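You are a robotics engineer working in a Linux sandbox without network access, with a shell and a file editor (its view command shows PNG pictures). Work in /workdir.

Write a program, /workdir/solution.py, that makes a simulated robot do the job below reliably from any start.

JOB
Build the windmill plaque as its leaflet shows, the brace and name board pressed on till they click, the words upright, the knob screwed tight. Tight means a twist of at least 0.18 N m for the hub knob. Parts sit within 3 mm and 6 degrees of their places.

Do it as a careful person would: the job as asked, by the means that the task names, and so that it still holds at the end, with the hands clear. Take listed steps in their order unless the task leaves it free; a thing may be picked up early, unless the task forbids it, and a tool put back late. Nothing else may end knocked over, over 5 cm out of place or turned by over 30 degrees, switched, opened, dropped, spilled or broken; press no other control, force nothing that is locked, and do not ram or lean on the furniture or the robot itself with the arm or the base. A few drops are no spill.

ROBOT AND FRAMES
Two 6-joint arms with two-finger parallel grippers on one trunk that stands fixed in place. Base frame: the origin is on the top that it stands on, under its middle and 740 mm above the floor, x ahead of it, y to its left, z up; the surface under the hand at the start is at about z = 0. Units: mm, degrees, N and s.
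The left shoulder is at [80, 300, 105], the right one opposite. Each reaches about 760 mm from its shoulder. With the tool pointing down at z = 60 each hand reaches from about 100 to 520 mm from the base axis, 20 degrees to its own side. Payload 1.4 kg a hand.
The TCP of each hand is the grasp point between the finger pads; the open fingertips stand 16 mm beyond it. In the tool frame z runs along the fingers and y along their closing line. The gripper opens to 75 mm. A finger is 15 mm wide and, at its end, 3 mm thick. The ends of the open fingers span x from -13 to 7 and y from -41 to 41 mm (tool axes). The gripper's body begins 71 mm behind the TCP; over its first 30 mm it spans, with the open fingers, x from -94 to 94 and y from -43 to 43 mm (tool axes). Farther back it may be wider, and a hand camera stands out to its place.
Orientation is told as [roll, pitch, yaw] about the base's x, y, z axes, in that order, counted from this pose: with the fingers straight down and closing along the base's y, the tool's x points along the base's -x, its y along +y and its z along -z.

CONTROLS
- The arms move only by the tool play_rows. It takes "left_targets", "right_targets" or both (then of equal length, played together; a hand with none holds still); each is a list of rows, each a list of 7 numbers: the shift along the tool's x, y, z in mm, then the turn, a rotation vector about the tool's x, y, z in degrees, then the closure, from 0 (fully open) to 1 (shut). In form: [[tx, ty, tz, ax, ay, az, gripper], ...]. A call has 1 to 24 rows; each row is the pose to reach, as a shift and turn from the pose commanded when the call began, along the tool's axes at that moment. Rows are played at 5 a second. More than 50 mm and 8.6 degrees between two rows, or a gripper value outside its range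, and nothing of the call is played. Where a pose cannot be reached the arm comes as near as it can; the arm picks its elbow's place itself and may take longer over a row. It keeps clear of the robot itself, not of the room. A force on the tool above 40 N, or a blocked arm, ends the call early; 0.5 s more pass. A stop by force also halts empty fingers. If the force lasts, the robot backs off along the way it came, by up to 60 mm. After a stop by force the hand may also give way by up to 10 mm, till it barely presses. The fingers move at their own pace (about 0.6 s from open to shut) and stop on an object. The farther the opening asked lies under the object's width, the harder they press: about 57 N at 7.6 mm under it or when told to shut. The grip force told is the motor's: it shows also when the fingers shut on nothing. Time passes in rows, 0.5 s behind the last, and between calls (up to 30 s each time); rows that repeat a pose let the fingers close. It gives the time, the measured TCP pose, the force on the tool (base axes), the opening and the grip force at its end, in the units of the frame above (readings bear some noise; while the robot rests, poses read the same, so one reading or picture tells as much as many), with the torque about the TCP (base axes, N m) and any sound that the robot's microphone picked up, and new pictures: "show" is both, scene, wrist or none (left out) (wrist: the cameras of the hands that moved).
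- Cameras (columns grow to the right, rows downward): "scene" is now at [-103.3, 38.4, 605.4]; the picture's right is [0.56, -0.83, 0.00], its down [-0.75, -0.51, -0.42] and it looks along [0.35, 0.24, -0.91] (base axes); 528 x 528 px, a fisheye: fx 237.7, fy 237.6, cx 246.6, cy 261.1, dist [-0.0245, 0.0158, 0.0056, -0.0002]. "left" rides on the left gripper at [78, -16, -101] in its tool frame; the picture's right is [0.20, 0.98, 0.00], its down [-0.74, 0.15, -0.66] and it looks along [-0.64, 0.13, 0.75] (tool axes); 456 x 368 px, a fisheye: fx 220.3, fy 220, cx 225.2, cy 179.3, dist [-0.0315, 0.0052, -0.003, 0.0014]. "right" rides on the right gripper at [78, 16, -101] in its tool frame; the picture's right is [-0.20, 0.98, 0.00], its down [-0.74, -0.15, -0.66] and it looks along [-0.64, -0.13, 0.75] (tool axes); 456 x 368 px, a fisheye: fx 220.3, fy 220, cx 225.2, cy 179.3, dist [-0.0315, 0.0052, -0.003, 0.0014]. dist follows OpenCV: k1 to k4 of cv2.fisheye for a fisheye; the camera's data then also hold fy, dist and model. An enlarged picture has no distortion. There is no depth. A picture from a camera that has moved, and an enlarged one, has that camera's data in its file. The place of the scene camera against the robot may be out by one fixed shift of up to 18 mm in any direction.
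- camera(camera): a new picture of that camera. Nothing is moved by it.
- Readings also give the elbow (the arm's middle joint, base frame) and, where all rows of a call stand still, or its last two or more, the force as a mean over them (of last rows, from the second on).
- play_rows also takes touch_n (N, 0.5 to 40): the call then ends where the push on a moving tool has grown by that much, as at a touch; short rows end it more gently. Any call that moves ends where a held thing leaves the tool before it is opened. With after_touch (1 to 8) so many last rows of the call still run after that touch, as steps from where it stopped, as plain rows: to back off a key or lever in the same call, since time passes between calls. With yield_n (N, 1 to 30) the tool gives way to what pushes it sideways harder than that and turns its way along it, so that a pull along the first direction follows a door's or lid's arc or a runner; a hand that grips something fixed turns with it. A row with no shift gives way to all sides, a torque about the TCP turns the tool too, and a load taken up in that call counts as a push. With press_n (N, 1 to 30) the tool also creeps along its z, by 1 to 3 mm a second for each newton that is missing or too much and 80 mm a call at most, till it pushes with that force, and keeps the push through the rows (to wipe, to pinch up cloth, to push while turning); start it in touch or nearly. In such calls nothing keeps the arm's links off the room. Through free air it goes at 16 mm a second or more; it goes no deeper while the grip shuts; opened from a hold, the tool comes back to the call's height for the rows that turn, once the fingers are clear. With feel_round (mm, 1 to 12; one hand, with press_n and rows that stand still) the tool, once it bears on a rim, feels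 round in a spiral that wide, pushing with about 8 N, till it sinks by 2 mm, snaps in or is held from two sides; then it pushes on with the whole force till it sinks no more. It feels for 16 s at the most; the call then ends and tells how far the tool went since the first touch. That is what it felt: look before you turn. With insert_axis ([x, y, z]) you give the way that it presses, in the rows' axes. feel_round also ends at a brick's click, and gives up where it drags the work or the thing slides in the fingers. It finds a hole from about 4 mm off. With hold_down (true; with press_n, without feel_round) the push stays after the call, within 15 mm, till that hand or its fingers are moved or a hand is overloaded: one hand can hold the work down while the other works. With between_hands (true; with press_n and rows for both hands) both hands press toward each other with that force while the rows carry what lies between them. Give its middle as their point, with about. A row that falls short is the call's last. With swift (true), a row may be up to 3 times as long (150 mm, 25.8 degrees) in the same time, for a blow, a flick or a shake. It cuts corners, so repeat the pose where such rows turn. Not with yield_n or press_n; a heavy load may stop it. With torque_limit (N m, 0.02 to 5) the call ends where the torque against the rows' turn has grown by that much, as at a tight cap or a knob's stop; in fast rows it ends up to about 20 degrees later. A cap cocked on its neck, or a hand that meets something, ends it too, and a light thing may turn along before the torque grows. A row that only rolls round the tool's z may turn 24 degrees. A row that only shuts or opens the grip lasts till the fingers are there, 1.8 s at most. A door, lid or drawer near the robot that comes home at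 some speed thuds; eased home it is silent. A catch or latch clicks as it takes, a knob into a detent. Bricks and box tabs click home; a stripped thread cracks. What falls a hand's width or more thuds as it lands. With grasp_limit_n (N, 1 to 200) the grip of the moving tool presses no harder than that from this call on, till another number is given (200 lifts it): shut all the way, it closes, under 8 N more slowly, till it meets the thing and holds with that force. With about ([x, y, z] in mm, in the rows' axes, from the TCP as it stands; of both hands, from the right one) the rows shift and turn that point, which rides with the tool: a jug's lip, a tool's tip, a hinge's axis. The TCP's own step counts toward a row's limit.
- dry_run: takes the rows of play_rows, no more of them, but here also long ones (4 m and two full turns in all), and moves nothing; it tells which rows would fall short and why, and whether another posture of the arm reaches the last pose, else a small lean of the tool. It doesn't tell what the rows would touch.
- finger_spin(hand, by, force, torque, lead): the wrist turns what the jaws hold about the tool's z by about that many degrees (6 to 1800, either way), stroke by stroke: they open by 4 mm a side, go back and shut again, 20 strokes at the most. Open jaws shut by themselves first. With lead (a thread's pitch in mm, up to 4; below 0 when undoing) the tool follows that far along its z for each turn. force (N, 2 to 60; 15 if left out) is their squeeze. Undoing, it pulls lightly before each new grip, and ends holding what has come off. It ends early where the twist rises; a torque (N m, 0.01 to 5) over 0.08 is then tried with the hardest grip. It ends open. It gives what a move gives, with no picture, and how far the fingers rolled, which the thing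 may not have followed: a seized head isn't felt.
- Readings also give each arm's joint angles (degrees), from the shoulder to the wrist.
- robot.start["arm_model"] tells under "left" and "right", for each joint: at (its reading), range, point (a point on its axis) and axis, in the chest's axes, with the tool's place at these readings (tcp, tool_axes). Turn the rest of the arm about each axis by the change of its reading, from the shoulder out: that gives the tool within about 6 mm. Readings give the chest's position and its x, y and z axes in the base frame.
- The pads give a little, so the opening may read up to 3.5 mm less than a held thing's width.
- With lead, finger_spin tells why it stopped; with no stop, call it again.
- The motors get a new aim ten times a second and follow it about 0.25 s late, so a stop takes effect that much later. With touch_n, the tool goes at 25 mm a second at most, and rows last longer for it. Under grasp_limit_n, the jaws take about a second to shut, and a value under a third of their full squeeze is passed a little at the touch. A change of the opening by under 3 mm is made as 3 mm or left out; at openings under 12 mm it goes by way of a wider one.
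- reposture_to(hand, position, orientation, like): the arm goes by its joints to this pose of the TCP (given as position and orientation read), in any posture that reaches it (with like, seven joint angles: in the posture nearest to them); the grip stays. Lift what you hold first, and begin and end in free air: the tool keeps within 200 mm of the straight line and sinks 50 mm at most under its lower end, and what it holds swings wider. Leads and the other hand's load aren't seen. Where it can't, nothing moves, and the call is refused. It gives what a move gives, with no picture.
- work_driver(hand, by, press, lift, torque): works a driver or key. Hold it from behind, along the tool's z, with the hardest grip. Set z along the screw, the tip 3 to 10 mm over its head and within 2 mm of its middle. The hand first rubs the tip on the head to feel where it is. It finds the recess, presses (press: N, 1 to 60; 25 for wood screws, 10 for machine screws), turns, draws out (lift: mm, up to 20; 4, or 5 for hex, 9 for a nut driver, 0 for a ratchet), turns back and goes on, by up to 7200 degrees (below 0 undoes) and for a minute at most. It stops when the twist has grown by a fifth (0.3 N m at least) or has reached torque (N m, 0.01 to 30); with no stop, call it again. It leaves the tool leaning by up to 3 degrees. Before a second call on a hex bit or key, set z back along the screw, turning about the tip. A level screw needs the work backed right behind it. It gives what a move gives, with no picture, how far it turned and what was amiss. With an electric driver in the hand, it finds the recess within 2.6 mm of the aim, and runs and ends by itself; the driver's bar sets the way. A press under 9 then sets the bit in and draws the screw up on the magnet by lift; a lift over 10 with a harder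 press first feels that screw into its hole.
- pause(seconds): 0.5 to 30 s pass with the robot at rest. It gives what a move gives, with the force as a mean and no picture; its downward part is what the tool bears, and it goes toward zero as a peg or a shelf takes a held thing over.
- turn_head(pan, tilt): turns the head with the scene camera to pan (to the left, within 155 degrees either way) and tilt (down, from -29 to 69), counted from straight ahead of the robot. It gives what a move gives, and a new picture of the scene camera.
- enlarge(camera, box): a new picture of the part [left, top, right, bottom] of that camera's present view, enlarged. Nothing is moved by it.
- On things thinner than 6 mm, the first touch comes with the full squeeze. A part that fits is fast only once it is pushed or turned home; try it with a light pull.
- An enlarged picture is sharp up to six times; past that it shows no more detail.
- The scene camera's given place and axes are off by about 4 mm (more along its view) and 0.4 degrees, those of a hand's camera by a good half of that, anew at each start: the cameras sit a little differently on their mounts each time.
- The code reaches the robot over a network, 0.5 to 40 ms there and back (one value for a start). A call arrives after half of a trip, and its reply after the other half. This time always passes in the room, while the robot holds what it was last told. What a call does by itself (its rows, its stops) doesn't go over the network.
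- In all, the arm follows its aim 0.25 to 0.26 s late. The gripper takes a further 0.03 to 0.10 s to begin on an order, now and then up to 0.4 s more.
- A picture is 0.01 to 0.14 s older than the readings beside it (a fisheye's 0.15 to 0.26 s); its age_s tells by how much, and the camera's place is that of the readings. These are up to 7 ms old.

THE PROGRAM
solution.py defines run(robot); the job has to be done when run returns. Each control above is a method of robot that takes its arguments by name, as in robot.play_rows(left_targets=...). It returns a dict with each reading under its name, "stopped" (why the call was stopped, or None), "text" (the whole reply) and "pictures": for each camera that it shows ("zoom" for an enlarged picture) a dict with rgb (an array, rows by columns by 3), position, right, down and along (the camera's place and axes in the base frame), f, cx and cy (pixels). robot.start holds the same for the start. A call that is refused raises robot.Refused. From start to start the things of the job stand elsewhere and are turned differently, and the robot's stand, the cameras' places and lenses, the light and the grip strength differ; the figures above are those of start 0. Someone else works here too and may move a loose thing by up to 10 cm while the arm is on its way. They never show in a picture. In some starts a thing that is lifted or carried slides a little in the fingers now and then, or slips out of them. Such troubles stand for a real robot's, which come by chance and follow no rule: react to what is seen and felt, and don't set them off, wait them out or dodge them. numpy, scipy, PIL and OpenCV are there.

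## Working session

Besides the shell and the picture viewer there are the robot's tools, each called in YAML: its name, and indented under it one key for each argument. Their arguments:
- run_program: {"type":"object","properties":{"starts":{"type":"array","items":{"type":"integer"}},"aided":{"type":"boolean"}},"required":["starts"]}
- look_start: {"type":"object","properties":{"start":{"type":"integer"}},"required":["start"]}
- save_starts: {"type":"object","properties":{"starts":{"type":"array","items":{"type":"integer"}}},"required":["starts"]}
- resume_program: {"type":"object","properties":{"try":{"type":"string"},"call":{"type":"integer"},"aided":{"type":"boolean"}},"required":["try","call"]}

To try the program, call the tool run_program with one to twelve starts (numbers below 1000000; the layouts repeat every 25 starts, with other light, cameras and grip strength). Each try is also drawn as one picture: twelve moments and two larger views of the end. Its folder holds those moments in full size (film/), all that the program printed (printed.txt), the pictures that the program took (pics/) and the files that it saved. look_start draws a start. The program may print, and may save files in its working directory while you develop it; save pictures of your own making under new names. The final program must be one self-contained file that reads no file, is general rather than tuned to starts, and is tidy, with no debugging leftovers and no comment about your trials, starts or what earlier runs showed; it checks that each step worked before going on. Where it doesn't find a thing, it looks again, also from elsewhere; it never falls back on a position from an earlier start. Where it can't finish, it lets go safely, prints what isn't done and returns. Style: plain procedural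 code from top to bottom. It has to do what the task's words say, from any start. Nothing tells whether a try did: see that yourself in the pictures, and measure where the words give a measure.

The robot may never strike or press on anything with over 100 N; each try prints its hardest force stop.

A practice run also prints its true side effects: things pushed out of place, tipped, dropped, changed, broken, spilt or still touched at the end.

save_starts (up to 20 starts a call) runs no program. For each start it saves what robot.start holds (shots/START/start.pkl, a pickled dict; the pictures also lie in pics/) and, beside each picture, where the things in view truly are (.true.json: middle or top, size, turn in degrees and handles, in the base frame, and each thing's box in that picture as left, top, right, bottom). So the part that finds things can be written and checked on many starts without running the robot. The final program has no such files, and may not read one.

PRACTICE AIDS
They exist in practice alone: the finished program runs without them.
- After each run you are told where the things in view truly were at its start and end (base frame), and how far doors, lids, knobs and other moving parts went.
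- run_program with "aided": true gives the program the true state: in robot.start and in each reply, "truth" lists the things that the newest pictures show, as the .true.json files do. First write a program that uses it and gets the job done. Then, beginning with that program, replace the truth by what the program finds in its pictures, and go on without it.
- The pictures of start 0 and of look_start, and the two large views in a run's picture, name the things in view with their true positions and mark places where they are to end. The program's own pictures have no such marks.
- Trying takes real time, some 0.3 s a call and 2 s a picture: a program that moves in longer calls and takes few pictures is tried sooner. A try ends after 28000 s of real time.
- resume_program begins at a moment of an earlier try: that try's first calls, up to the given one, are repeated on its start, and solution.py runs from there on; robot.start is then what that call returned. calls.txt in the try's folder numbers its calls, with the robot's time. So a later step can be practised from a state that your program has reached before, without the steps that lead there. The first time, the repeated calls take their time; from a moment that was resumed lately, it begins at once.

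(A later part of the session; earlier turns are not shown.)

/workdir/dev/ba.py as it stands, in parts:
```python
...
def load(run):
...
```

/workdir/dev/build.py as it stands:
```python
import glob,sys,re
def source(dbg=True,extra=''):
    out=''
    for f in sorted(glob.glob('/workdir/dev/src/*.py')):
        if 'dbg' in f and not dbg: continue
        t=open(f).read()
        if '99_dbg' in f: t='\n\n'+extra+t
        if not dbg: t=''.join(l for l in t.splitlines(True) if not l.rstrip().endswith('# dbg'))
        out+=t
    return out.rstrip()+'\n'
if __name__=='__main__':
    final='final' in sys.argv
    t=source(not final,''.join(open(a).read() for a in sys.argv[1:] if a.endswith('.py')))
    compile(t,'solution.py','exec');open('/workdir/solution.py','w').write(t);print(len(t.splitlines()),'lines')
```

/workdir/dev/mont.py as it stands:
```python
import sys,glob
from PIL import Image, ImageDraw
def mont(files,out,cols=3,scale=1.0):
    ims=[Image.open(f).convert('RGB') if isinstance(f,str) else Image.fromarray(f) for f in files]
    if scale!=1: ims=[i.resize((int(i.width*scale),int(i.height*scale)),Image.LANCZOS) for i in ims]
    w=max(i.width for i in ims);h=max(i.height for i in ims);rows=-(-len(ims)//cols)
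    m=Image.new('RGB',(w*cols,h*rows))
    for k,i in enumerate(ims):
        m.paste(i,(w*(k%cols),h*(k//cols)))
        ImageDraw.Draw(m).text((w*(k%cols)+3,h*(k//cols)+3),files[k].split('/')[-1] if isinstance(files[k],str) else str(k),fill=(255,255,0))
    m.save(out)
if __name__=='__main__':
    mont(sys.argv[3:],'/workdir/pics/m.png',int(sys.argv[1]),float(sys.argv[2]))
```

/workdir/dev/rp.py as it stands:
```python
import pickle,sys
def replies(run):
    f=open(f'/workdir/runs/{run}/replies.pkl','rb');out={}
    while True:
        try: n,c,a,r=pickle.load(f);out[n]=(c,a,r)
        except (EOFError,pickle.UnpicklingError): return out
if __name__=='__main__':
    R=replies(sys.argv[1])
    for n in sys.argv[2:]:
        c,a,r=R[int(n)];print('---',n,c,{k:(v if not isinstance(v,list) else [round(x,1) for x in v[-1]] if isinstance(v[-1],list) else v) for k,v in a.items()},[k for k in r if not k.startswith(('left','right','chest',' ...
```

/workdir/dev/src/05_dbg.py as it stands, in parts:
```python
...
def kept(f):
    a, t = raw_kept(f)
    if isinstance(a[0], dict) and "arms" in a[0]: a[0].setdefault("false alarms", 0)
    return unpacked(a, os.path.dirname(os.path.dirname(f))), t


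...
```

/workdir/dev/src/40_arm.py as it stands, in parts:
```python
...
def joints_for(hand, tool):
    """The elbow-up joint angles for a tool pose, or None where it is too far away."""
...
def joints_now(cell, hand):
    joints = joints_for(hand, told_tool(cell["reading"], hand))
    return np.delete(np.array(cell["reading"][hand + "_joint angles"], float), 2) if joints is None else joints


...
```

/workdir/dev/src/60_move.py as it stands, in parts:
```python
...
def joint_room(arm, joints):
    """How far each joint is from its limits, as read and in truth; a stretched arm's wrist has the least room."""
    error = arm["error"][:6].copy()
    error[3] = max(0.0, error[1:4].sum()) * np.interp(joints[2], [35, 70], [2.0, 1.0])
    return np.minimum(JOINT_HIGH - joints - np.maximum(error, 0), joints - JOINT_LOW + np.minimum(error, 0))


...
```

run_program:
  starts: [15]

```text
start 15: the program ran to its end; ended at 295 s after 251 calls; force stops 0; side effects: none; picture: runs/036_start15/film.png
truly, at the start (base frame, mm): pallet plaque middle [340.0, -120.0, 52.0], turned -90.0 degrees; tower leg middle [430.0, 81.0, 15.0], turned -1.0 degrees; tower leg middle [426.0, 126.0, 15.0], turned -170.0 degrees; slotted wheel middle [446.0, 292.0, 17.0], turned 3.0 degrees; red windmill sail middle [174.0, -334.0, 16.0], turned -88.0 degrees; silver windmill sail middle [479.0, -320.0, 19.0], turned -85.0 degrees; red windmill sail middle [184.0, -501.0, 19.0], turned 60.0 degrees; silver windmill sail middle [307.0, -320.0, 19.0], turned -89.0 degrees; red windmill sail middle [307.0, -450.0, 19.0], turned -91.0 degrees; silver windmill sail middle [393.0, -450.0, 19.0], turned -93.0 degrees; red windmill sail middle [393.0, -320.0, 19.0],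 turned -95.0 degrees; silver windmill sail middle [521.0, -508.0, 19.0], turned -148.0 degrees; white hub cover middle [122.0, 134.0, 6.0], turned -75.0 degrees; tower brace middle [305.0, 75.0, 15.0], turned -86.0 degrees; red name board middle [260.0, 294.0, 15.0], turned 100.0 degrees; hub knob middle [100.0, 18.0, 15.0], turned 155.0 degrees
truly, at the end (base frame, mm): pallet plaque middle [340.0, -120.0, 52.0], turned -90.0 degrees; tower leg middle [272.0, -89.0, 31.0], turned -15.0 degrees; tower leg middle [272.0, -152.0, 31.0], turned 15.0 degrees; slotted wheel middle [446.0, 292.0, 17.0], turned 3.0 degrees; red windmill sail middle [174.0, -334.0, 16.0], turned -88.0 degrees; silver windmill sail middle [479.0, -320.0, 19.0], turned -85.0 degrees; red windmill sail middle [184.0, -501.0, 19.0], turned 60.0 degrees; silver windmill sail middle [307.0, -320.0, 19.0], turned -89.0 degrees; red windmill sail middle [307.0, -450.0, 19.0], turned -91.0 degrees; silver windmill sail middle [393.0, -450.0, 19.0], turned -93.0 degrees; red windmill sail middle [393.0, -320.0, 19.0], turned -95.0 degrees; white hub cover middle [122.0, 134.0, 6.0], turned -75.0 degrees; tower brace middle [262.0, -120.0, 43.0], turned -90.0 degrees; red name board middle [260.0, 294.0, 15.0], turned 100.0 degrees; hub knob middle [100.0, 18.0, 15.0], turned 155.0 degrees; tea towel middle [258.0, 493.0, 17.0], its own corners [[384.0, 495.0, 2.0], [289.0, 503.0, 1.0], [135.0, 425.0, 1.0], [207.0, 534.0, 15.0]], 19% lying open
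Not mounted: name board, wheel, red sail, red sail, red sail, red sail, silver sail, silver sail, silver sail, silver sail, cover, knob (enough).
```

```bash
cd /workdir; grep "FAULT\|TROUBLE\|amiss\|] plaque\|put down\|verify" runs/036_start15/log.txt | cut -c1-200; python3 dev/build.py
```

```text
[7] plaque [ 349.33 -116.44] 0.25 0.90 [np.float32(0.00074720907), np.float32(0.9978552)] 0.65 leaflet [ 564.57 -125.05] 0.93
[9] FAULT shift
[10] amiss bare 54
[10] TROUBLE the plaque is not where it was
[18] plaque [ 349.32 -116.44] 0.25 0.89 [np.float32(0.001017017), np.float32(0.99799275)] 0.64 leaflet [ 564.61 -125.23] 0.91
[24] camera left [12.7   8.9  -1.23  1.94  1.54 -0.01] plaque 231 0.96
[31] camera right [15.88 -9.01  3.03 -1.13  3.56  2.49] plaque 207 0.99
[39] camera left [ 2.99 -2.93  1.31 -0.14 -0.09  0.17] plaque 137 0.90
[45] camera left [ 0.38 -0.14  0.26 -0.06  0.01 -0.04] plaque 107 0.90
[49] camera left [ 0.56  0.43 -0.17  0.06  0.08  0.01] plaque 81 0.93
[55] camera left [ 0.75  0.12 -1.54  0.41  0.2   0.06] plaque 228 0.78
[58] camera left [-0.09 -0.29 -0.17  0.09  0.05 -0.04] plaque 191 0.91
[67] camera left [ 0.93  0.5   0.6  -0.1  -0.02  0.12] plaque 174 0.94
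[73] camera left [ 0.37  0.19 -0.59  0.04  0.04  0.03] plaque 264 0.92
[73] verify leg 175 0.89 [0.33 0.4  0.22 1.01 0.05 0.46]
[84] camera right [ 5.51 -1.55  2.09 -0.69  0.64  0.17] plaque 102 0.86
[84] TROUBLE the leg is not where it was seen
[107] camera left [-0.45 -0.88  1.96 -0.27 -0.14 -0.09] plaque 21 0.96
[115] camera left [ 0.39  0.72  0.2  -0.05 -0.09  0.06] plaque 0 0.00
[119] camera left [ 0.17  0.15  0.16 -0.07 -0.07  0.1 ] plaque 0 0.00
[122] put down leg [220.  90.   9.] 90.00 True
[124] camera left [ 0.03  1.58 -1.37 -0.23 -0.27  0.09] plaque 30 0.96
[138] camera right [ 1.91 -1.91 -0.62 -0.25 -0.58 -0.13] plaque 82 0.98
[146] camera right [ 0.48  0.29 -0.04  0.02 -0.07 -0.01] plaque 57 0.98
[150] camera right [ 0.46  0.16 -0.08 -0.06  0.   -0.09] plaque 50 0.98
[153] FAULT shift
[154] amiss bare 58
[154] TROUBLE the plaque is not where it was
[160] plaque [ 349.3  -116.41] 0.26 0.87 [0.058078982572413715, 179.92225579567656] 0.67 leaflet [ 564.53 -124.99] 0.91
[161] put down leg [220.  90.   9.] 105.00 False
[164] camera right [-0.51  0.16  0.15  0.04 -0.07 -0.01] plaque 40 1.00
[177] camera right [-0.24 -0.36 -0.47 -0.03  0.   -0.01] plaque 62 0.99
[182] camera right [ 0.24  0.13  0.04  0.08 -0.09  0.07] plaque 47 0.99
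[186] camera right [ 0.16  0.36  0.04 -0.04 -0.   -0.02] plaque 41 1.00
[192] camera right [ 0.29  0.91  0.16  0.39 -0.15  0.07] plaque 221 0.92
[195] camera right [ 0.21  0.19  0.15  0.04 -0.08  0.07] plaque 187 0.94
[205] camera right [ 0.83  0.26  0.11  0.11 -0.04 -0.18] plaque 178 0.93
[211] camera right [-0.38  0.02 -0.7   0.    0.03 -0.08] plaque 252 0.93
[211] verify leg 176 0.94 [ 0.39 -0.67  0.24 -0.81  0.19 -0.44]
[214] camera right [-0.37 -0.77  0.67 -0.28  0.01  0.12] plaque 68 1.00
[218] camera right [ 0.36  0.06  0.09  0.02 -0.07 -0.04] plaque 65 1.00
[222] camera right [ 0.46  0.17 -0.44 -0.05  0.06  0.04] plaque 61 1.00
[228] camera right [-0.77 -0.38 -0.34  0.2  -0.19 -0.01] plaque 291 0.96
[231] camera right [-0.27  0.05 -0.05  0.1  -0.09  0.05] plaque 276 0.96
[239] camera right [ 0.1  -0.06  0.19  0.08 -0.    0.01] plaque 237 0.96
[248] camera right [-0.07 -0.06 -0.61 -0.05 -0.03  0.03] plaque 309 0.97
[248] verify brace 205 0.88 [-0.2   0.19  0.21 -0.57 -0.58 -0.01]
[248] TROUBLE enough
2466 lines
```

run_program:
  starts: [16,17,18,19]

```text
start 16: the program ran to its end; ended at 1184 s after 923 calls; force stops 0; side effects: none; picture: runs/037_start16/film.png
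truly, at the start (base frame, mm): pallet plaque middle [336.0, -70.0, 52.0], turned -89.0 degrees; tower leg middle [421.0, 133.0, 15.0], turned 0.0 degrees; tower leg middle [422.0, 87.0, 15.0], turned 2.0 degrees; slotted wheel middle [459.0, 344.0, 17.0], turned 68.0 degrees; red windmill sail middle [195.0, -272.0, 19.0], turned -73.0 degrees; silver windmill sail middle [480.0, -267.0, 19.0], turned -84.0 degrees; red windmill sail middle [186.0, -400.0, 19.0], turned 144.0 degrees; silver windmill sail middle [296.0, -287.0, 19.0], turned 24.0 degrees; red windmill sail middle [311.0, -401.0, 19.0], turned -90.0 degrees; silver windmill sail middle [392.0, -472.0, 19.0], turned 84.0 degrees; red windmill sail middle [393.0, -269.0, 19.0], turned -94.0 degrees; silver windmill sail middle [510.0, -392.0, 19.0], turned 39.0 degrees; white hub cover middle [154.0, 132.0, 11.0], turned 5.0 degrees; tower brace middle [296.0, 124.0, 15.0], turned -85.0 degrees; red name board middle [252.0, 272.0, 15.0], turned 58.0 degrees; hub knob middle [64.0, 95.0, 15.0], turned -137.0 degrees
truly, at the end (base frame, mm): pallet plaque middle [335.0, -70.0, 52.0], turned -89.0 degrees; tower leg middle [267.0, -40.0, 31.0], turned -13.0 degrees; tower leg middle [268.0, -102.0, 31.0], turned 16.0 degrees; slotted wheel middle [375.0, -69.0, 63.0], turned 3.0 degrees; red windmill sail middle [434.0, -67.0, 69.0], turned 2.0 degrees; silver windmill sail middle [420.0, -109.0, 69.0], turned -43.0 degrees; red windmill sail middle [377.0, -129.0, 69.0], turned -89.0 degrees; silver windmill sail middle [416.0, -25.0, 69.0], turned 47.0 degrees; red windmill sail middle [372.0, -9.0, 69.0], turned 93.0 degrees; silver windmill sail middle [332.0, -29.0, 69.0], turned 138.0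 degrees; red windmill sail middle [316.0, -71.0, 69.0], turned -178.0 degrees; silver windmill sail middle [335.0, -113.0, 69.0], turned -133.0 degrees; white hub cover middle [375.0, -68.0, 77.0], turned -117.0 degrees; tower brace middle [257.0, -72.0, 43.0], turned -89.0 degrees; red name board middle [209.0, -73.0, 43.0], turned -89.0 degrees; hub knob middle [375.0, -69.0, 97.0], turned 106.0 degrees

start 17: the program ran to its end; ended at 1314 s after 1029 calls; force stops 0; side effects: none; picture: runs/037_start17/film.png
truly, at the start (base frame, mm): pallet plaque middle [339.0, -78.0, 52.0], turned -90.0 degrees; tower leg middle [428.0, 123.0, 15.0], turned -1.0 degrees; tower leg middle [428.0, 77.0, 15.0], turned 1.0 degrees; slotted wheel middle [450.0, 289.0, 17.0], turned 114.0 degrees; red windmill sail middle [217.0, -359.0, 19.0], turned 49.0 degrees; silver windmill sail middle [493.0, -281.0, 19.0], turned 94.0 degrees; red windmill sail middle [194.0, -495.0, 19.0], turned 10.0 degrees; silver windmill sail middle [306.0, -278.0, 19.0], turned -89.0 degrees; red windmill sail middle [307.0, -408.0, 19.0], turned -91.0 degrees; silver windmill sail middle [393.0, -408.0, 19.0], turned -93.0 degrees; red windmill sail middle [392.0, -278.0, 19.0], turned -95.0 degrees; silver windmill sail middle [496.0, -485.0, 19.0], turned 105.0 degrees; white hub cover middle [224.0, 291.0, 15.0], turned 2.0 degrees; tower brace middle [303.0, 117.0, 15.0], turned -86.0 degrees; red name board middle [39.0, 135.0, 6.0], turned -41.0 degrees; hub knob middle [129.0, 115.0, 15.0], turned 91.0 degrees
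truly, at the end (base frame, mm): pallet plaque middle [337.0, -78.0, 52.0], turned -90.0 degrees; tower leg middle [270.0, -47.0, 31.0], turned -15.0 degrees; tower leg middle [269.0, -110.0, 31.0], turned 15.0 degrees; slotted wheel middle [377.0, -78.0, 63.0], turned 91.0 degrees; red windmill sail middle [436.0, -77.0, 69.0], turned 2.0 degrees; silver windmill sail middle [418.0, -36.0, 69.0], turned 45.0 degrees; red windmill sail middle [317.0, -79.0, 69.0], turned -179.0 degrees; silver windmill sail middle [420.0, -120.0, 69.0], turned -44.0 degrees; red windmill sail middle [377.0, -19.0, 69.0], turned 91.0 degrees; silver windmill sail middle [334.0, -38.0, 69.0], turned 138.0 degrees; red windmill sail middle [377.0, -138.0, 70.0], turned -90.0 degrees; silver windmill sail middle [338.0, -122.0, 69.0], turned -132.0 degrees; white hub cover middle [377.0, -78.0, 77.0], turned -59.0 degrees; tower brace middle [259.0, -78.0, 43.0], turned -90.0 degrees; red name board middle [211.0, -79.0, 43.0], turned -90.0 degrees; hub knob middle [377.0, -78.0, 97.0], turned 32.0 degrees

start 18: the program ran to its end; ended at 1198 s after 979 calls; force stops 0; side effects: none; picture: runs/037_start18/film.png
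truly, at the start (base frame, mm): pallet plaque middle [330.0, -119.0, 52.0], turned -90.0 degrees; tower leg middle [422.0, 82.0, 15.0], turned -1.0 degrees; tower leg middle [421.0, 36.0, 15.0], turned 1.0 degrees; slotted wheel middle [434.0, 290.0, 17.0], turned -43.0 degrees; red windmill sail middle [191.0, -303.0, 19.0], turned 101.0 degrees; silver windmill sail middle [468.0, -320.0, 19.0], turned -85.0 degrees; red windmill sail middle [192.0, -461.0, 19.0], turned -103.0 degrees; silver windmill sail middle [296.0, -318.0, 19.0], turned -89.0 degrees; red windmill sail middle [293.0, -525.0, 19.0], turned 100.0 degrees; silver windmill sail middle [380.0, -449.0, 19.0], turned -93.0 degrees; red windmill sail middle [381.0, -319.0, 19.0], turned -95.0 degrees; silver windmill sail middle [513.0, -491.0, 17.0], turned -38.0 degrees; white hub cover middle [144.0, 180.0, 6.0], turned -29.0 degrees; tower brace middle [297.0, 77.0, 15.0], turned -86.0 degrees; red name board middle [288.0, 254.0, 15.0], turned -87.0 degrees; hub knob middle [182.0, 45.0, 24.0], turned 66.0 degrees
truly, at the end (base frame, mm): pallet plaque middle [329.0, -119.0, 52.0], turned -91.0 degrees; tower leg middle [262.0, -86.0, 31.0], turned -15.0 degrees; tower leg middle [261.0, -149.0, 31.0], turned 14.0 degrees; slotted wheel middle [369.0, -119.0, 63.0], turned -90.0 degrees; red windmill sail middle [369.0, -178.0, 69.0], turned -91.0 degrees; silver windmill sail middle [327.0, -77.0, 69.0], turned 135.0 degrees; red windmill sail middle [429.0, -119.0, 69.0], turned 1.0 degrees; silver windmill sail middle [411.0, -77.0, 69.0], turned 45.0 degrees; red windmill sail middle [310.0, -119.0, 69.0], turned -180.0 degrees; silver windmill sail middle [411.0, -161.0, 69.0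], turned -45.0 degrees; red windmill sail middle [370.0, -60.0, 69.0], turned 89.0 degrees; silver windmill sail middle [328.0, -162.0, 69.0], turned -133.0 degrees; white hub cover middle [369.0, -118.0, 77.0], turned -94.0 degrees; tower brace middle [251.0, -118.0, 43.0], turned -91.0 degrees; red name board middle [203.0, -117.0, 43.0], turned -91.0 degrees; hub knob middle [369.0, -119.0, 97.0], turned 8.0 degrees

start 19: the program ran to its end; ended at 670 s after 726 calls; force stops 0; side effects: none; picture: runs/037_start19/film.png
truly, at the start (base frame, mm): pallet plaque middle [340.0, -20.0, 52.0], turned -90.0 degrees; tower leg middle [430.0, 181.0, 15.0], turned -1.0 degrees; tower leg middle [430.0, 135.0, 15.0], turned 1.0 degrees; slotted wheel middle [484.0, 331.0, 17.0], turned 125.0 degrees; red windmill sail middle [148.0, -255.0, 10.0], turned 86.0 degrees; silver windmill sail middle [493.0, -243.0, 19.0], turned -89.0 degrees; red windmill sail middle [209.0, -382.0, 19.0], turned -68.0 degrees; silver windmill sail middle [307.0, -220.0, 19.0], turned -89.0 degrees; red windmill sail middle [309.0, -437.0, 19.0], turned -73.0 degrees; silver windmill sail middle [315.0, -323.0, 19.0], turned 172.0 degrees; red windmill sail middle [393.0, -220.0, 19.0], turned -95.0 degrees; silver windmill sail middle [513.0, -457.0, 16.0], turned 0.0 degrees; white hub cover middle [181.0, 349.0, 15.0], turned -172.0 degrees; tower brace middle [305.0, 175.0, 15.0], turned -86.0 degrees; red name board middle [71.0, 122.0, 6.0], turned -122.0 degrees; hub knob middle [167.0, 152.0, 19.0], turned -8.0 degrees
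truly, at the end (base frame, mm): pallet plaque middle [340.0, -20.0, 52.0], turned -90.0 degrees; tower leg middle [272.0, 12.0, 31.0], turned -15.0 degrees; tower leg middle [273.0, -51.0, 31.0], turned 15.0 degrees; slotted wheel middle [380.0, -20.0, 63.0], turned 91.0 degrees; red windmill sail middle [379.0, 40.0, 70.0], turned 91.0 degrees; silver windmill sail middle [493.0, -243.0, 19.0], turned -89.0 degrees; red windmill sail middle [381.0, -79.0, 69.0], turned -89.0 degrees; silver windmill sail middle [307.0, -220.0, 19.0], turned -89.0 degrees; red windmill sail middle [440.0, -20.0, 70.0], turned 0.0 degrees; silver windmill sail middle [315.0, -323.0, 19.0], turned 172.0 degrees; red windmill sail middle [320.0, -21.0, 70.0], turned -178.0 degrees; white hub cover middle [181.0, 349.0, 15.0], turned -172.0 degrees; tower brace middle [262.0, -20.0, 43.0], turned -90.0 degrees; red name board middle [214.0, -20.0, 43.0], turned -90.0 degrees; hub knob middle [167.0, 152.0, 19.0], turned -8.0 degrees; green project board middle [350.0, -20.0, 5.0], turned -90.0 degrees
Not mounted: silver sail, silver sail, silver sail, silver sail, cover, knob (the right arm does not reach).
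The right hand is not drawn back (the right arm does not reach).
```

```bash
cd /workdir; for r in 16 17 18; do echo $r; grep "TROUBLE\|AGAIN\|amiss\|put down" runs/037_start$r/log.txt | cut -c1-150; done; grep -n "TROUBLE" runs/037_start19/log.txt | head; cd dev; ./lg 037_start19 660 730 | cut -c1-200 | head -70
```

```text
16
[597] put down silver sail [250. 120.   9.] -15.00 True
[600] amiss bare 6
17
[193] TROUBLE the name board is not where it was seen
[328] TROUBLE the red sail is not where it was seen
18
[171] put down name board [250.  60.   9.] 150.00 True
[611] put down silver sail [310.  90.   9.] -15.00 True
[756] put down knob [220.  30.   9.] 0.00 True
267:[36] TROUBLE the leg is not where it was seen
1218:[563] TROUBLE the right arm does not reach
1433:[697] TROUBLE the right arm does not reach
1435:[698] TROUBLE the right arm does not reach
1437:[699] TROUBLE the right arm does not reach
1439:[700] TROUBLE the right arm does not reach
1441:[701] TROUBLE the right arm does not reach
1443:[702] TROUBLE the right arm does not reach
1445:[703] TROUBLE the right arm does not reach
1447:[704] TROUBLE the right arm does not reach
[660] short right [6] 6 w 6 (row 6: joint 6 at its end (1 is at the shoulder); short by 3.0 mm and 1.0 degrees)
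[661] stirred [0.77 -0.82 5.97] [-4.4, -3.7, 1.0]
[662] down 1.00 [0.18 -0.02 5. ] [2.2, -1.4, 8.7]
[663] down -3.00 [-0.15 -0.12 2.9 ] [1.9, -2.1, 10.7]
[665] load red sail [(19, 0.76), (18, 0.88)] [0.46 -0.12 1.46 -0.06 4.69 0.1 ]
[665] wheel [-0.01 0.41 0.66 0. 0.07 0.19] 923 0.80
[665] off seat [-0.24 1.45 1.92 5.44 -0.16 -0.35]
[667] short right [2] 3 w 2 (row 2: joint 6 at its end (1 is at the shoulder); short by 2.0 mm and 3.0 degrees)
[670] load red sail [(48, 0.88)] [0.09 0.02 0.01 -0.1 0.12 0.06]
[670] wheel [-0.19 0.42 0.99 -0.03 0.02 0.23] 894 0.81
[670] off seat [1.27 -0.93 12.45 2.08 0.26 0.42]
[673] short right [1] 2 w 1 (row 1: joint 6 at its end (1 is at the shoulder); short by 3.0 mm and 1.0 degrees)
[675] try [-1. -0.5] [0.61 -3.1 ]
[676] short right [7] 20 w 7 (row 7: joint 6 at its end (1 is at the shoulder); short by 3.0 mm and 1.0 degrees)
[677] short right [1] 13 w 1 (row 1: joint 6 at its end (1 is at the shoulder); short by 6.0 mm and 1.0 degrees)
[678] short right [5] 12 w 5 (row 5: joint 6 at its end (1 is at the shoulder); short by 4.0 mm and 2.0 degrees)
[679] short right [1] 7 w 1 (row 1: joint 6 at its end (1 is at the shoulder); short by 4.0 mm and 2.0 degrees)
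[680] short right [1] 6 w 1 (row 1: joint 6 at its end (1 is at the shoulder); short by 4.0 mm and 1.0 degrees)
[681] short right [5] 5 w 5 (row 5: joint 6 at its end (1 is at the shoulder); short by 4.0 mm and 2.0 degrees)
[682] short right [7] 20 w 7 (row 7: joint 6 at its end (1 is at the shoulder); short by 3.0 mm and 2.0 degrees)
[683] short right [1] 13 w 1 (row 1: joint 6 at its end (1 is at the shoulder); short by 4.0 mm and 1.0 degrees)
[684] short right [5] 12 w 5 (row 5: joint 6 at its end (1 is at the shoulder); short by 4.0 mm and 2.0 degrees)
[685] short right [1] 7 w 1 (row 1: joint 6 at its end (1 is at the shoulder); short by 5.0 mm and 2.0 degrees)
[686] short right [1] 6 w 1 (row 1: joint 6 at its end (1 is at the shoulder); short by 4.0 mm and 1.0 degrees)
[687] short right [5] 5 w 5 (row 5: joint 6 at its end (1 is at the shoulder); short by 4.0 mm and 2.0 degrees)
[688] short right [7] 8 w 7 (row 7: joint 6 at its end (1 is at the shoulder); short by 3.0 mm and 1.0 degrees)
[689] short right [1] 1 w 1 (row 1: joint 6 at its end (1 is at the shoulder); short by 4.0 mm and 1.0 degrees)
[689] stirred [1.03 -3.24 4.62] [1.2, -0.1, 0.0]
[690] short right [2] 3 w 2 (row 2: joint 6 at its end (1 is at the shoulder); short by 4.0 mm and 1.0 degrees)
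[691] short right [1] 1 w 1 (row 1: joint 6 at its end (1 is at the shoulder); short by 4.0 mm and 1.0 degrees)
[691] down 1.00 [1.02 -2.64 2.52] [0.2, 0.2, 0.2]
[692] short right [3] 4 w 3 (row 3: joint 6 at its end (1 is at the shoulder); short by 4.0 mm and 1.0 degrees)
[693] short right [1] 1 w 1 (row 1: joint 6 at its end (1 is at the shoulder); short by 4.0 mm and 1.0 degrees)
[693] down -3.00 [1.79 -3.44 -1.88] [1.2, 0.6, 0.8]
[695] load red sail [(11, 0.93)] [-0.04 -0.05 -0.1 -0.01 -0.12 0.03]
[695] wheel [0.14 0.17 0.89 -0.01 0.03 0.82] 927 0.81
[695] off seat [-0.4 -2.63 -2. -0.1 0.34 0.54]
[697] TROUBLE the right arm does not reach
[698] TROUBLE the right arm does not reach
[699] TROUBLE the right arm does not reach
[700] TROUBLE the right arm does not reach
[701] TROUBLE the right arm does not reach
[702] TROUBLE the right arm does not reach
[703] TROUBLE the right arm does not reach
[704] TROUBLE the right arm does not reach
[705] TROUBLE the right arm does not reach
[706] TROUBLE the right arm does not reach
[707] TROUBLE the right arm does not reach
[708] TROUBLE the right arm does not reach
[709] TROUBLE the right arm does not reach
[710] TROUBLE the right arm does not reach
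[711] TROUBLE the right arm does not reach
[712] TROUBLE the right arm does not reach
[713] TROUBLE the right arm does not reach
[714] TROUBLE the right arm does not reach
[715] TROUBLE the right arm does not reach
[716] TROUBLE the right arm does not reach
[717] TROUBLE the right arm does not reach
[718] TROUBLE the right arm does not reach
[719] TROUBLE the right arm does not reach
[720] TROUBLE the right arm does not reach
[721] TROUBLE the right arm does not reach
[722] TROUBLE the right arm does not reach
[723] TROUBLE the right arm does not reach
[724] TROUBLE the right arm does not reach
[725] TROUBLE the right arm does not reach
[726] TROUBLE the right arm does not reach
```

View /workdir/runs/037_start19/film.png

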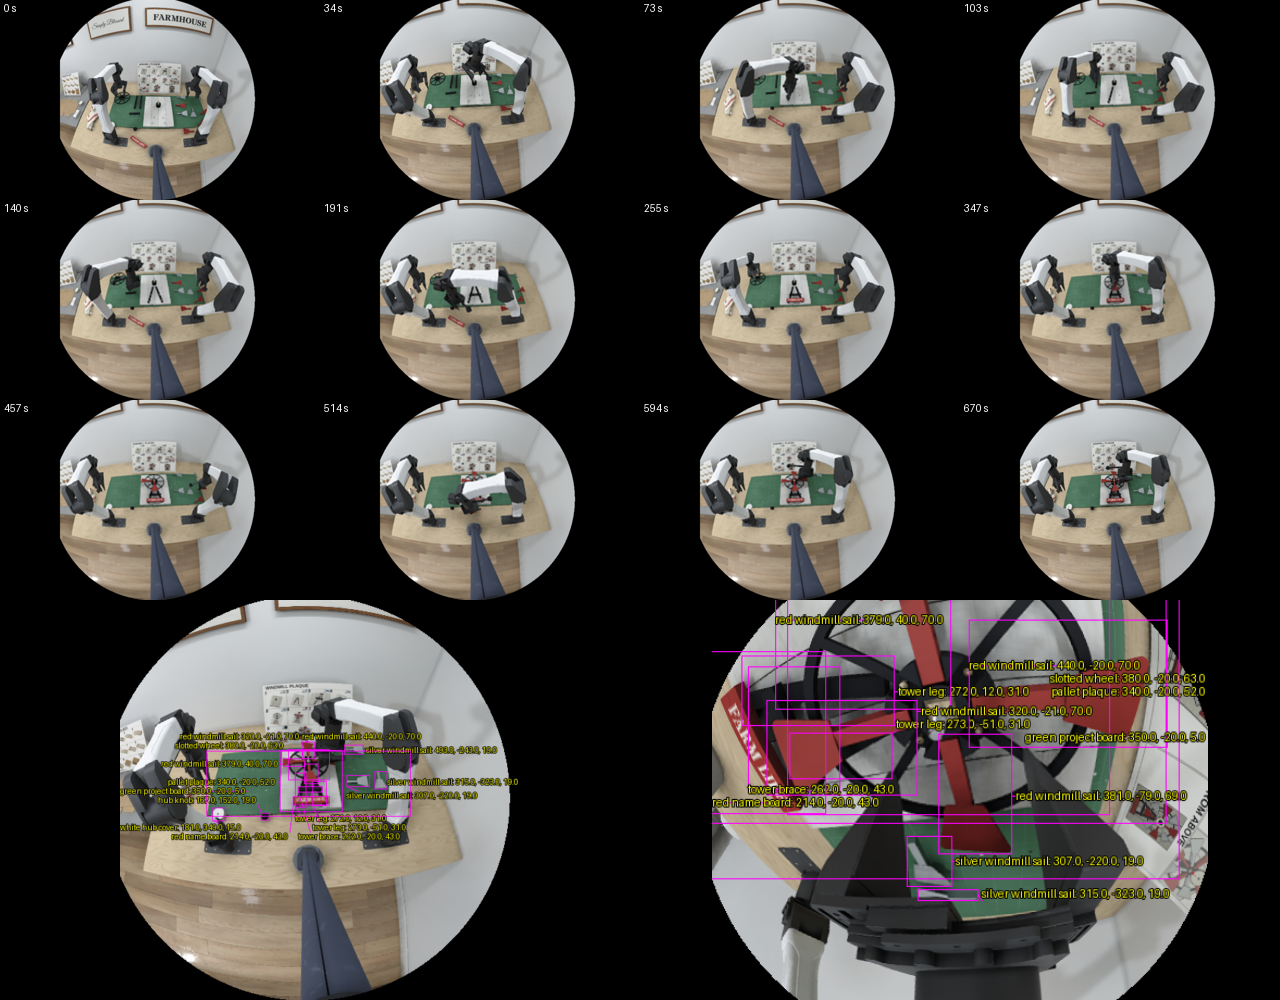

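```bash
cd /workdir/dev; ./lg 037_start19 500 660 | grep -v "short right" | cut -c1-200; grep -c "short" ../runs/037*/log.txt ../runs/035*/log.txt; python3 rp.py 037_start19 660 696 | cut -c1-330; python3 - <<'EOF'
from env import *
(cell,shot),_=kept(sorted(glob.glob('../runs/037_start19/keep/0695*place_camera*'))[0])
arm=cell['arms']['right'];print(arm['error']);j=joints_now(cell,'right');print(j,joint_room(arm,j), joints_for('right',arm['aim']))
import pickle
st=pickle.load(open(glob.glob('../shots/19/start.pkl')[0],'rb'));print([j['range'] for j in st['arm_model']['right']['joints']] if 'joints' in st['arm_model']['right'] else st['arm_model']['right'])
EOF
```

```text
[502] examined red sail [321.26 -450.21 8.95] -73.12 0.01 171 0.84 [-0.05 0.11 0.07 -0.02 -0.01 0.01]
[502] ends red sail 0.97
[503] picked red sail [-0.68 -0.01 0.5 -0.37 0.03 -0.22] 9.20 0.00 0.00
[508] load red sail [(46, 0.94)] [-0.37 0.1 -0.07 -0.15 0.29 0. ]
[508] wheel [-0.08 0.07 0.81 -0.02 -0.04 -1.93] 971 0.78
[508] off seat [-2.52 -2.93 30.67 -0.57 0.63 0.12]
[511] load red sail [(30, 0.72), (32, 0.84)] [-1.72 0.93 0.74 -3.2 -1.44 0.41]
[511] wheel [-0. 0.1 0.76 -0.03 -0.05 -1.94] 929 0.77
[511] off seat [1.66 0.89 16.42 3. -1.6 1.01]
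[512] try [0. 0.] [0.04 0.84]
[515] stirred [1.09 -0.11 4.25] [-2.2, -1.8, -0.4]
[516] down 1.00 [1.54 0.16 1.09] [0.7, 1.8, -0.5]
[517] down -3.00 [2.32 0.02 -1.12] [4.2, 4.7, 5.1]
[519] load red sail [(3, 0.66), (2, 0.78)] [0.09 -0.21 0.03 0.11 0.06 0.09]
[519] wheel [-0.37 0.33 0.82 -0.05 0.33 -1.3 ] 891 0.77
[519] off seat [2.78 -0.69 -0.53 0.3 -0.94 -0.72]
[525] verify red sail 159 0.89 [-0.04 -1.57 -0.16 -0.29 -0.36 -1.64]
[526] dry right [212.92 -375.49 28.35] every row is in reach
[527] dry right [211.67 -372.36 26.98] every row is in reach
[528] dry right [210.46 -369.31 27.57] every row is in reach
[529] dry right [209.33 -366.46 27.43] every row is in reach
[530] dry right [214.42 -379.27 28.35] right hand would fall short: row 5, 6 (row 5: the arm would meet the robot's body; short by 24.0 mm and 0.0 degrees; no clear posture reaches the last
[531] dry right [213.2 -376.2 28.97] right hand would fall short: row 5, 6 (row 5: the arm would meet the robot's body; short by 50.0 mm and 0.0 degrees; another posture of the arm reache
[532] dry right [208.65 -364.75 26.94] every row is in reach
[533] dry right [209.87 -373.08 28.45] every row is in reach
[534] dry right [223.74 112.96 27.59] every row is in reach
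[535] dry left [220.79 112.17 27.45] every row is in reach
[536] dry right [153.09 -6.19 18. ] every row is in reach
[537] dry right [139.48 -2.54 18.59] every row is in reach
[537] plan red sail [27.4, 26.3] [220.43 -394.58 8.96] right relay
[540] examined red sail [220.46 -395.13 8.96] -68.51 0.01 174 0.86 [0.13 0.08 0.24 -0.01 0.05 -0.01]
[540] ends red sail 0.98
[541] dry right [209.38 -366.99 27.42] every row is in reach
[542] dry right [153.09 23.81 18. ] right hand would fall short: row 4, 5, 6 (row 4: joint 6 at its end (1 is at the shoulder); short by 67.0 mm and 127.0 degrees; another posture of the
[543] dry right [153.09 -66.19 18. ] right hand would fall short: row 4, 5, 6 (row 4: joint 6 at its end (1 is at the shoulder); short by 47.0 mm and 119.0 degrees; another posture of the
[544] dry right [106.1 60. 18. ] every row is in reach
[545] dry right [120.19 60. 18.59] right hand would fall short: row 3, 4, 5, 6 (row 3: joint 6 at its end (1 is at the shoulder); short by 68.0 mm and 151.0 degrees; another posture of
[546] dry right [150.7 48.05 18. ] right hand would fall short: row 4, 5, 6 (row 4: joint 6 at its end (1 is at the shoulder); short by 76.0 mm and 144.0 degrees; another posture of the
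[547] dry right [153.9 60. 18. ] right hand would fall short: row 3, 4, 5, 6 (row 3: joint 6 at its end (1 is at the shoulder); short by 68.0 mm and 146.0 degrees; another posture of
[548] dry right [146.9 -106.9 18. ] right hand would fall short: row 4, 5, 6 (row 4: joint 6 at its end (1 is at the shoulder); short by 42.0 mm and 142.0 degrees; another posture of the
[549] dry right [153.09 -96.19 18. ] right hand would fall short: row 4, 5, 6 (row 4: joint 6 at its end (1 is at the shoulder); short by 40.0 mm and 115.0 degrees; another posture of the
[550] dry right [113.1 -73.1 18. ] every row is in reach
[551] dry right [123.06 -83.06 18.59] right hand would fall short: row 4, 5, 6 (row 4: joint 6 at its end (1 is at the shoulder); short by 46.0 mm and 149.0 degrees; another posture of the
[552] dry right [243.81 -186.91 27. ] every row is in reach
[553] dry right [247.46 -200.52 27.59] every row is in reach
[553] plan red sail [20.8, 21.1] [220.46 -395.13 8.96] right direct
[557] examined red sail [220.5 -395.21 8.97] -68.41 0.01 185 0.86 [0.06 0.07 0.13 -0.02 0.03 -0. ]
[557] ends red sail 0.97
[561] examined red sail [220.69 -395.19 8.98] -68.32 0.03 164 0.69 [-0.02 -0.12 0.15 0.06 -0. -0. ]
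[561] ends red sail 0.97
[562] picked red sail [-0.52 -0.18 -0.06 0.07 -0.12 0.2 ] 9.20 0.00 0.00
[563] TROUBLE the right arm does not reach
[565] dry right [165.44 -50.29 19.47] every row is in reach
[565] put down red sail [160. -30. 0.] 105.00 False
[568] load red sail [(21, 0.95)] [-0.5 -0.01 -0.08 0.03 0.06 -0.06]
[575] dry right [163.44 -50.36 20.84] every row is in reach
[576] dry left [163.39 -42.65 18. ] every row is in reach
[577] dry left [164.26 -45.91 19.38] every row is in reach
[578] dry left [161.75 -36.53 18.45] every row is in reach
[579] dry left [161.27 -34.74 17.95] every row is in reach
[580] dry left [161.51 -43.16 19.47] every row is in reach
[581] dry right [167.04 -56.26 18.59] every row is in reach
[582] dry right [165.31 -49.83 19.38] every row is in reach
[583] dry right [168.31 -61. 17.95] every row is in reach
[584] dry right [164.3 -53.59 19.47] every row is in reach
[584] plan red sail [31.7, 48.4] [160. -30. 0.] right direct
[587] examined red sail [159.37 -29.19 0.01] 104.69 0.01 191 0.90 [-0.06 -0.02 -0.23 0.01 -0.04 0. ]
[587] ends red sail 0.96
[588] dry right [162.7 -49.57 20.86] every row is in reach
[589] dry left [163.55 -45.12 19.39] every row is in reach
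[590] dry left [160.62 -33.94 17.97] every row is in reach
[591] dry left [160.81 -42.36 19.48] every row is in reach
[592] dry right [165.43 -52.31 18.01] every row is in reach
[593] dry right [166.27 -55.49 18.6 ] every row is in reach
[594] dry right [164.58 -49.05 19.39] every row is in reach
[595] dry right [167.04 -58.45 18.46] every row is in reach
[596] dry right [167.51 -60.23 17.97] every row is in reach
[596] plan red sail [25.5, 42.4] [159.37 -29.19 0.01] right direct
[600] examined red sail [159.8 -29.18 0. ] 104.60 0.01 181 0.89 [-0.04 0. -0.06 -0. -0.02 0. ]
[600] ends red sail 0.95
[604] examined red sail [159.61 -28.91 -0.01] 104.50 0.01 167 0.87 [-0.11 0.06 0.18 -0.06 -0.03 -0.01]
[604] ends red sail 0.96
[605] picked red sail [-0.1 -0.17 -0.44 -0.02 -0.02 0.17] 9.40 -0.12 -0.03
[611] load red sail [(49, 0.78), (50, 0.92)] [-1.72 -0.07 0.46 2.42 -0.12 -0.16]
[611] wheel [-0.11 -0.04 0.91 0.01 0.05 -1.71] 843 0.80
[611] off seat [-0. -1.3 33.88 -0.32 2.67 1.06]
[614] load red sail [(49, 0.91)] [0.03 0.02 0.15 0.24 0.27 -0.15]
[614] wheel [-0.22 -0.03 0.83 -0.02 -0.01 -1.7 ] 852 0.81
[614] off seat [1.11 -0.31 14.95 0.55 0.5 0.35]
[615] try [0. 0.] [-0.29 -0.22]
[618] stirred [0.35 1.1 6.98] [0.6, -0.2, 3.8]
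[619] down 1.00 [-0.01 1.03 6.24] [1.6, -2.3, 7.0]
[620] down -3.00 [-0.17 1.03 3.73] [2.2, -2.5, 10.1]
[622] load red sail [(24, 0.88)] [-0.5 -0.01 0.08 0.05 0.62 -0.42]
[622] wheel [-0.13 0.17 0.56 -0.01 0.01 -1.33] 883 0.79
[622] off seat [-0.34 -0.08 4.55 0.81 -0.77 -0.64]
[626] load red sail [(48, 0.86)] [-0.15 0.02 0.04 -0.1 0.38 -0.37]
[626] wheel [-0.11 0.1 0.94 -0.01 -0. -1.12] 874 0.81
[626] off seat [-0.11 1.44 15.68 -0.24 -0.62 -0.37]
[627] try [0.5 0. ] [0.86 0.39]
[630] stirred [-0.27 0.03 5.2 ] [-2.2, -1.1, 0.4]
[631] down 1.00 [-1.05 0.62 4.54] [3.0, -1.3, 7.9]
[632] down -3.00 [-0.94 0.95 2.73] [2.2, -2.8, 8.9]
[634] load red sail [(20, 0.87)] [-0.24 -0.14 0.01 0.04 0.28 -0.44]
[634] wheel [0.06 0.26 0.5 -0.02 0.03 -0.82] 896 0.80
[634] off seat [-0.68 0.1 3.28 0.6 0.33 -0.32]
[638] load red sail [(48, 0.82)] [-0.22 -0.01 0.01 -0.19 0.31 -0.44]
[638] wheel [-0. 0.16 0.92 -0.02 0.01 -0.62] 888 0.80
[638] off seat [-0.49 0.8 12.92 -0.08 -0.19 -0.18]
[639] try [0. -1.] [0.08 -1.26]
[642] stirred [0.27 0.64 5.62] [-1.8, -1.1, -0.6]
[643] down 1.00 [-0.95 0.61 3.64] [3.0, 0.0, 3.4]
[644] down -3.00 [-1.03 0.96 2.15] [3.5, -1.5, 9.2]
[646] load red sail [(34, 0.74), (30, 0.89)] [-0.16 0.57 2.97 -1.53 6.98 -1.1 ]
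[646] wheel [0.06 0.2 0.62 -0. 0.04 -0.44] 891 0.79
[646] off seat [-0.37 0.82 -0.29 7.48 -1.21 0.12]
[650] load red sail [(51, 0.88)] [0.14 -0.03 0.02 0.08 0.1 0.06]
[650] wheel [-0. 0.38 0.87 -0.06 0.02 -0.35] 890 0.81
[650] off seat [-0.52 0.31 14.74 0.45 -0.1 0.52]
[654] try [0. 1.5] [-0.13 2.5 ]
../runs/037_start16/log.txt:7
../runs/037_start17/log.txt:30
../runs/037_start18/log.txt:25
../runs/037_start19/log.txt:130
../runs/035_start10/log.txt:25
../runs/035_start11/log.txt:69
../runs/035_start13/log.txt:142
../runs/035_start15/log.txt:37
--- 660 play_rows {'right_targets': [3.2, -2.4, 1.8, -0.4, -0.4, 0.9, 1.0]} ['stopped', 'text', 't']
t: 602.1
left_position: [249.0, 350.6, 159.5]
left_orientation: [-0.1, -4.1, 14.9]
left_force: [0.5, -0.4, 0.3]
left_wrist_torque: [-0.03, 0.02, 0.02]
left_width: 22.1
left_grasp_force: 0.1
left_joint angles: [-15.1, -10.3, 0.0, 105.5, 80.7, 89.8, -0.2]
left_elbow: [34.1, 293.0, 365.0]
right_position: [382.2, -66.5, 87.0]
right_orientation: [-5.4, 2.4, -88.0]
right_force: [-1.2, -1.8, 0.1]
right_wrist_torque: [-0.01, -0.05, 0.19]
right_width: 9.2
right_grasp_force: 49.8
right_joint angles: [28.3, 26.8, 0.0, 80.7, 76.2, 85.4, 116.0]
right_elbow: [181.9, -234.0, 341.1]
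right hand out of reach, approached as far as the arm can: row 6 (row 6: joint 6 at its end (1 is at the shoulder); short by 3.0 mm and 1.0 degrees)
right joints allow a turn about the tool's z of: [0.0, -240.0]
--- 696 play_rows {'right_targets': [0.0, 0.0, 0.0, -0.0, 0.0, 0.0, 1.0]} ['stopped', 'text', 't']
t: 635.9
left_position: [249.0, 350.6, 159.4]
left_orientation: [-0.1, -4.1, 14.9]
left_force: [0.4, 0.0, 0.7]
left_mean force: [0.18, -0.25, -0.3]
left_wrist_torque: [-0.03, -0.02, 0.01]
left_width: 22.1
left_grasp_force: 0.1
left_joint angles: [-15.1, -10.3, 0.0, 105.5, 80.7, 89.8, -0.2]
left_elbow: [34.1, 293.0, 365.0]
right_position: [382.5, -69.6, 79.4]
right_orientation: [-6.2, -2.1, -86.4]
right_force: [1.8, 1.1, 0.7]
right_mean force: [1.35, 0.86, 0.48]
right_wrist_torque: [-0.04, 0.04, 0.13]
right_width: 9.2
right_grasp_force: 50.2
right_joint angles: [29.5, 29.6, 0.0, 77.6, 79.4, 89.2, 115.9]
right_elbow: [191.1, -226.1, 334.9]
right joints allow a turn about the tool's z of: [0.0, -90.0]
[ -0.55   0.47  -0.22  -5.56  -1.15   1.8  -11.74 -12.39  -2.21  -0.49  -0.43  -0.    -0.04   0.27  -0.02   0.12  -0.02]
[ 29.47  29.58  77.56  79.36  89.18 115.93] [143.53  87.95  75.34   8.64  86.03   0.27] [ 29.47  29.58  77.56  79.36  89.18 115.93]
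{'at': [0.23, 25.3, 0.0, 72.6, 82.75, 89.99, 0.27], 'range': [[-148.0, 173.0], [-88.0, 118.0], [0.0, 0.0], [2.0, 175.0], [-88.0, 88.0], [2.0, 178.0], [-118.0, 118.0]], 'point': [[60.0, -300.0, -40.9], [80.0, -299.9, 0.0], [80.0, -299.9, 0.0], [192.8, -299.4, 238.7], [443.8, -298.4, 264.5], [482.4, -298.3, 190.0], [442.5, -298.4, 155.2]], 'axis': [[0.0, 0.0, 1.0], [-0.0041, 1.0, 0.0], [0.0, 0.0, 0.0], [-0.0041, 1.0, 0.0], [-0.0041, 1.0, 0.0], [-0.9999, -0.0041, 0.0113], [-0.0113, 0.0001, -0.9999]], 'slides': [False, False, False, False, False, False, False], 'tcp': [397.0, -298.4, 24.7], 'tool_axes': [[-0.9999, 0.0007, 0.0113], [0.0007, 1.0, 0.0001], [-0.0113, 0.0001, -0.9999]]}
```

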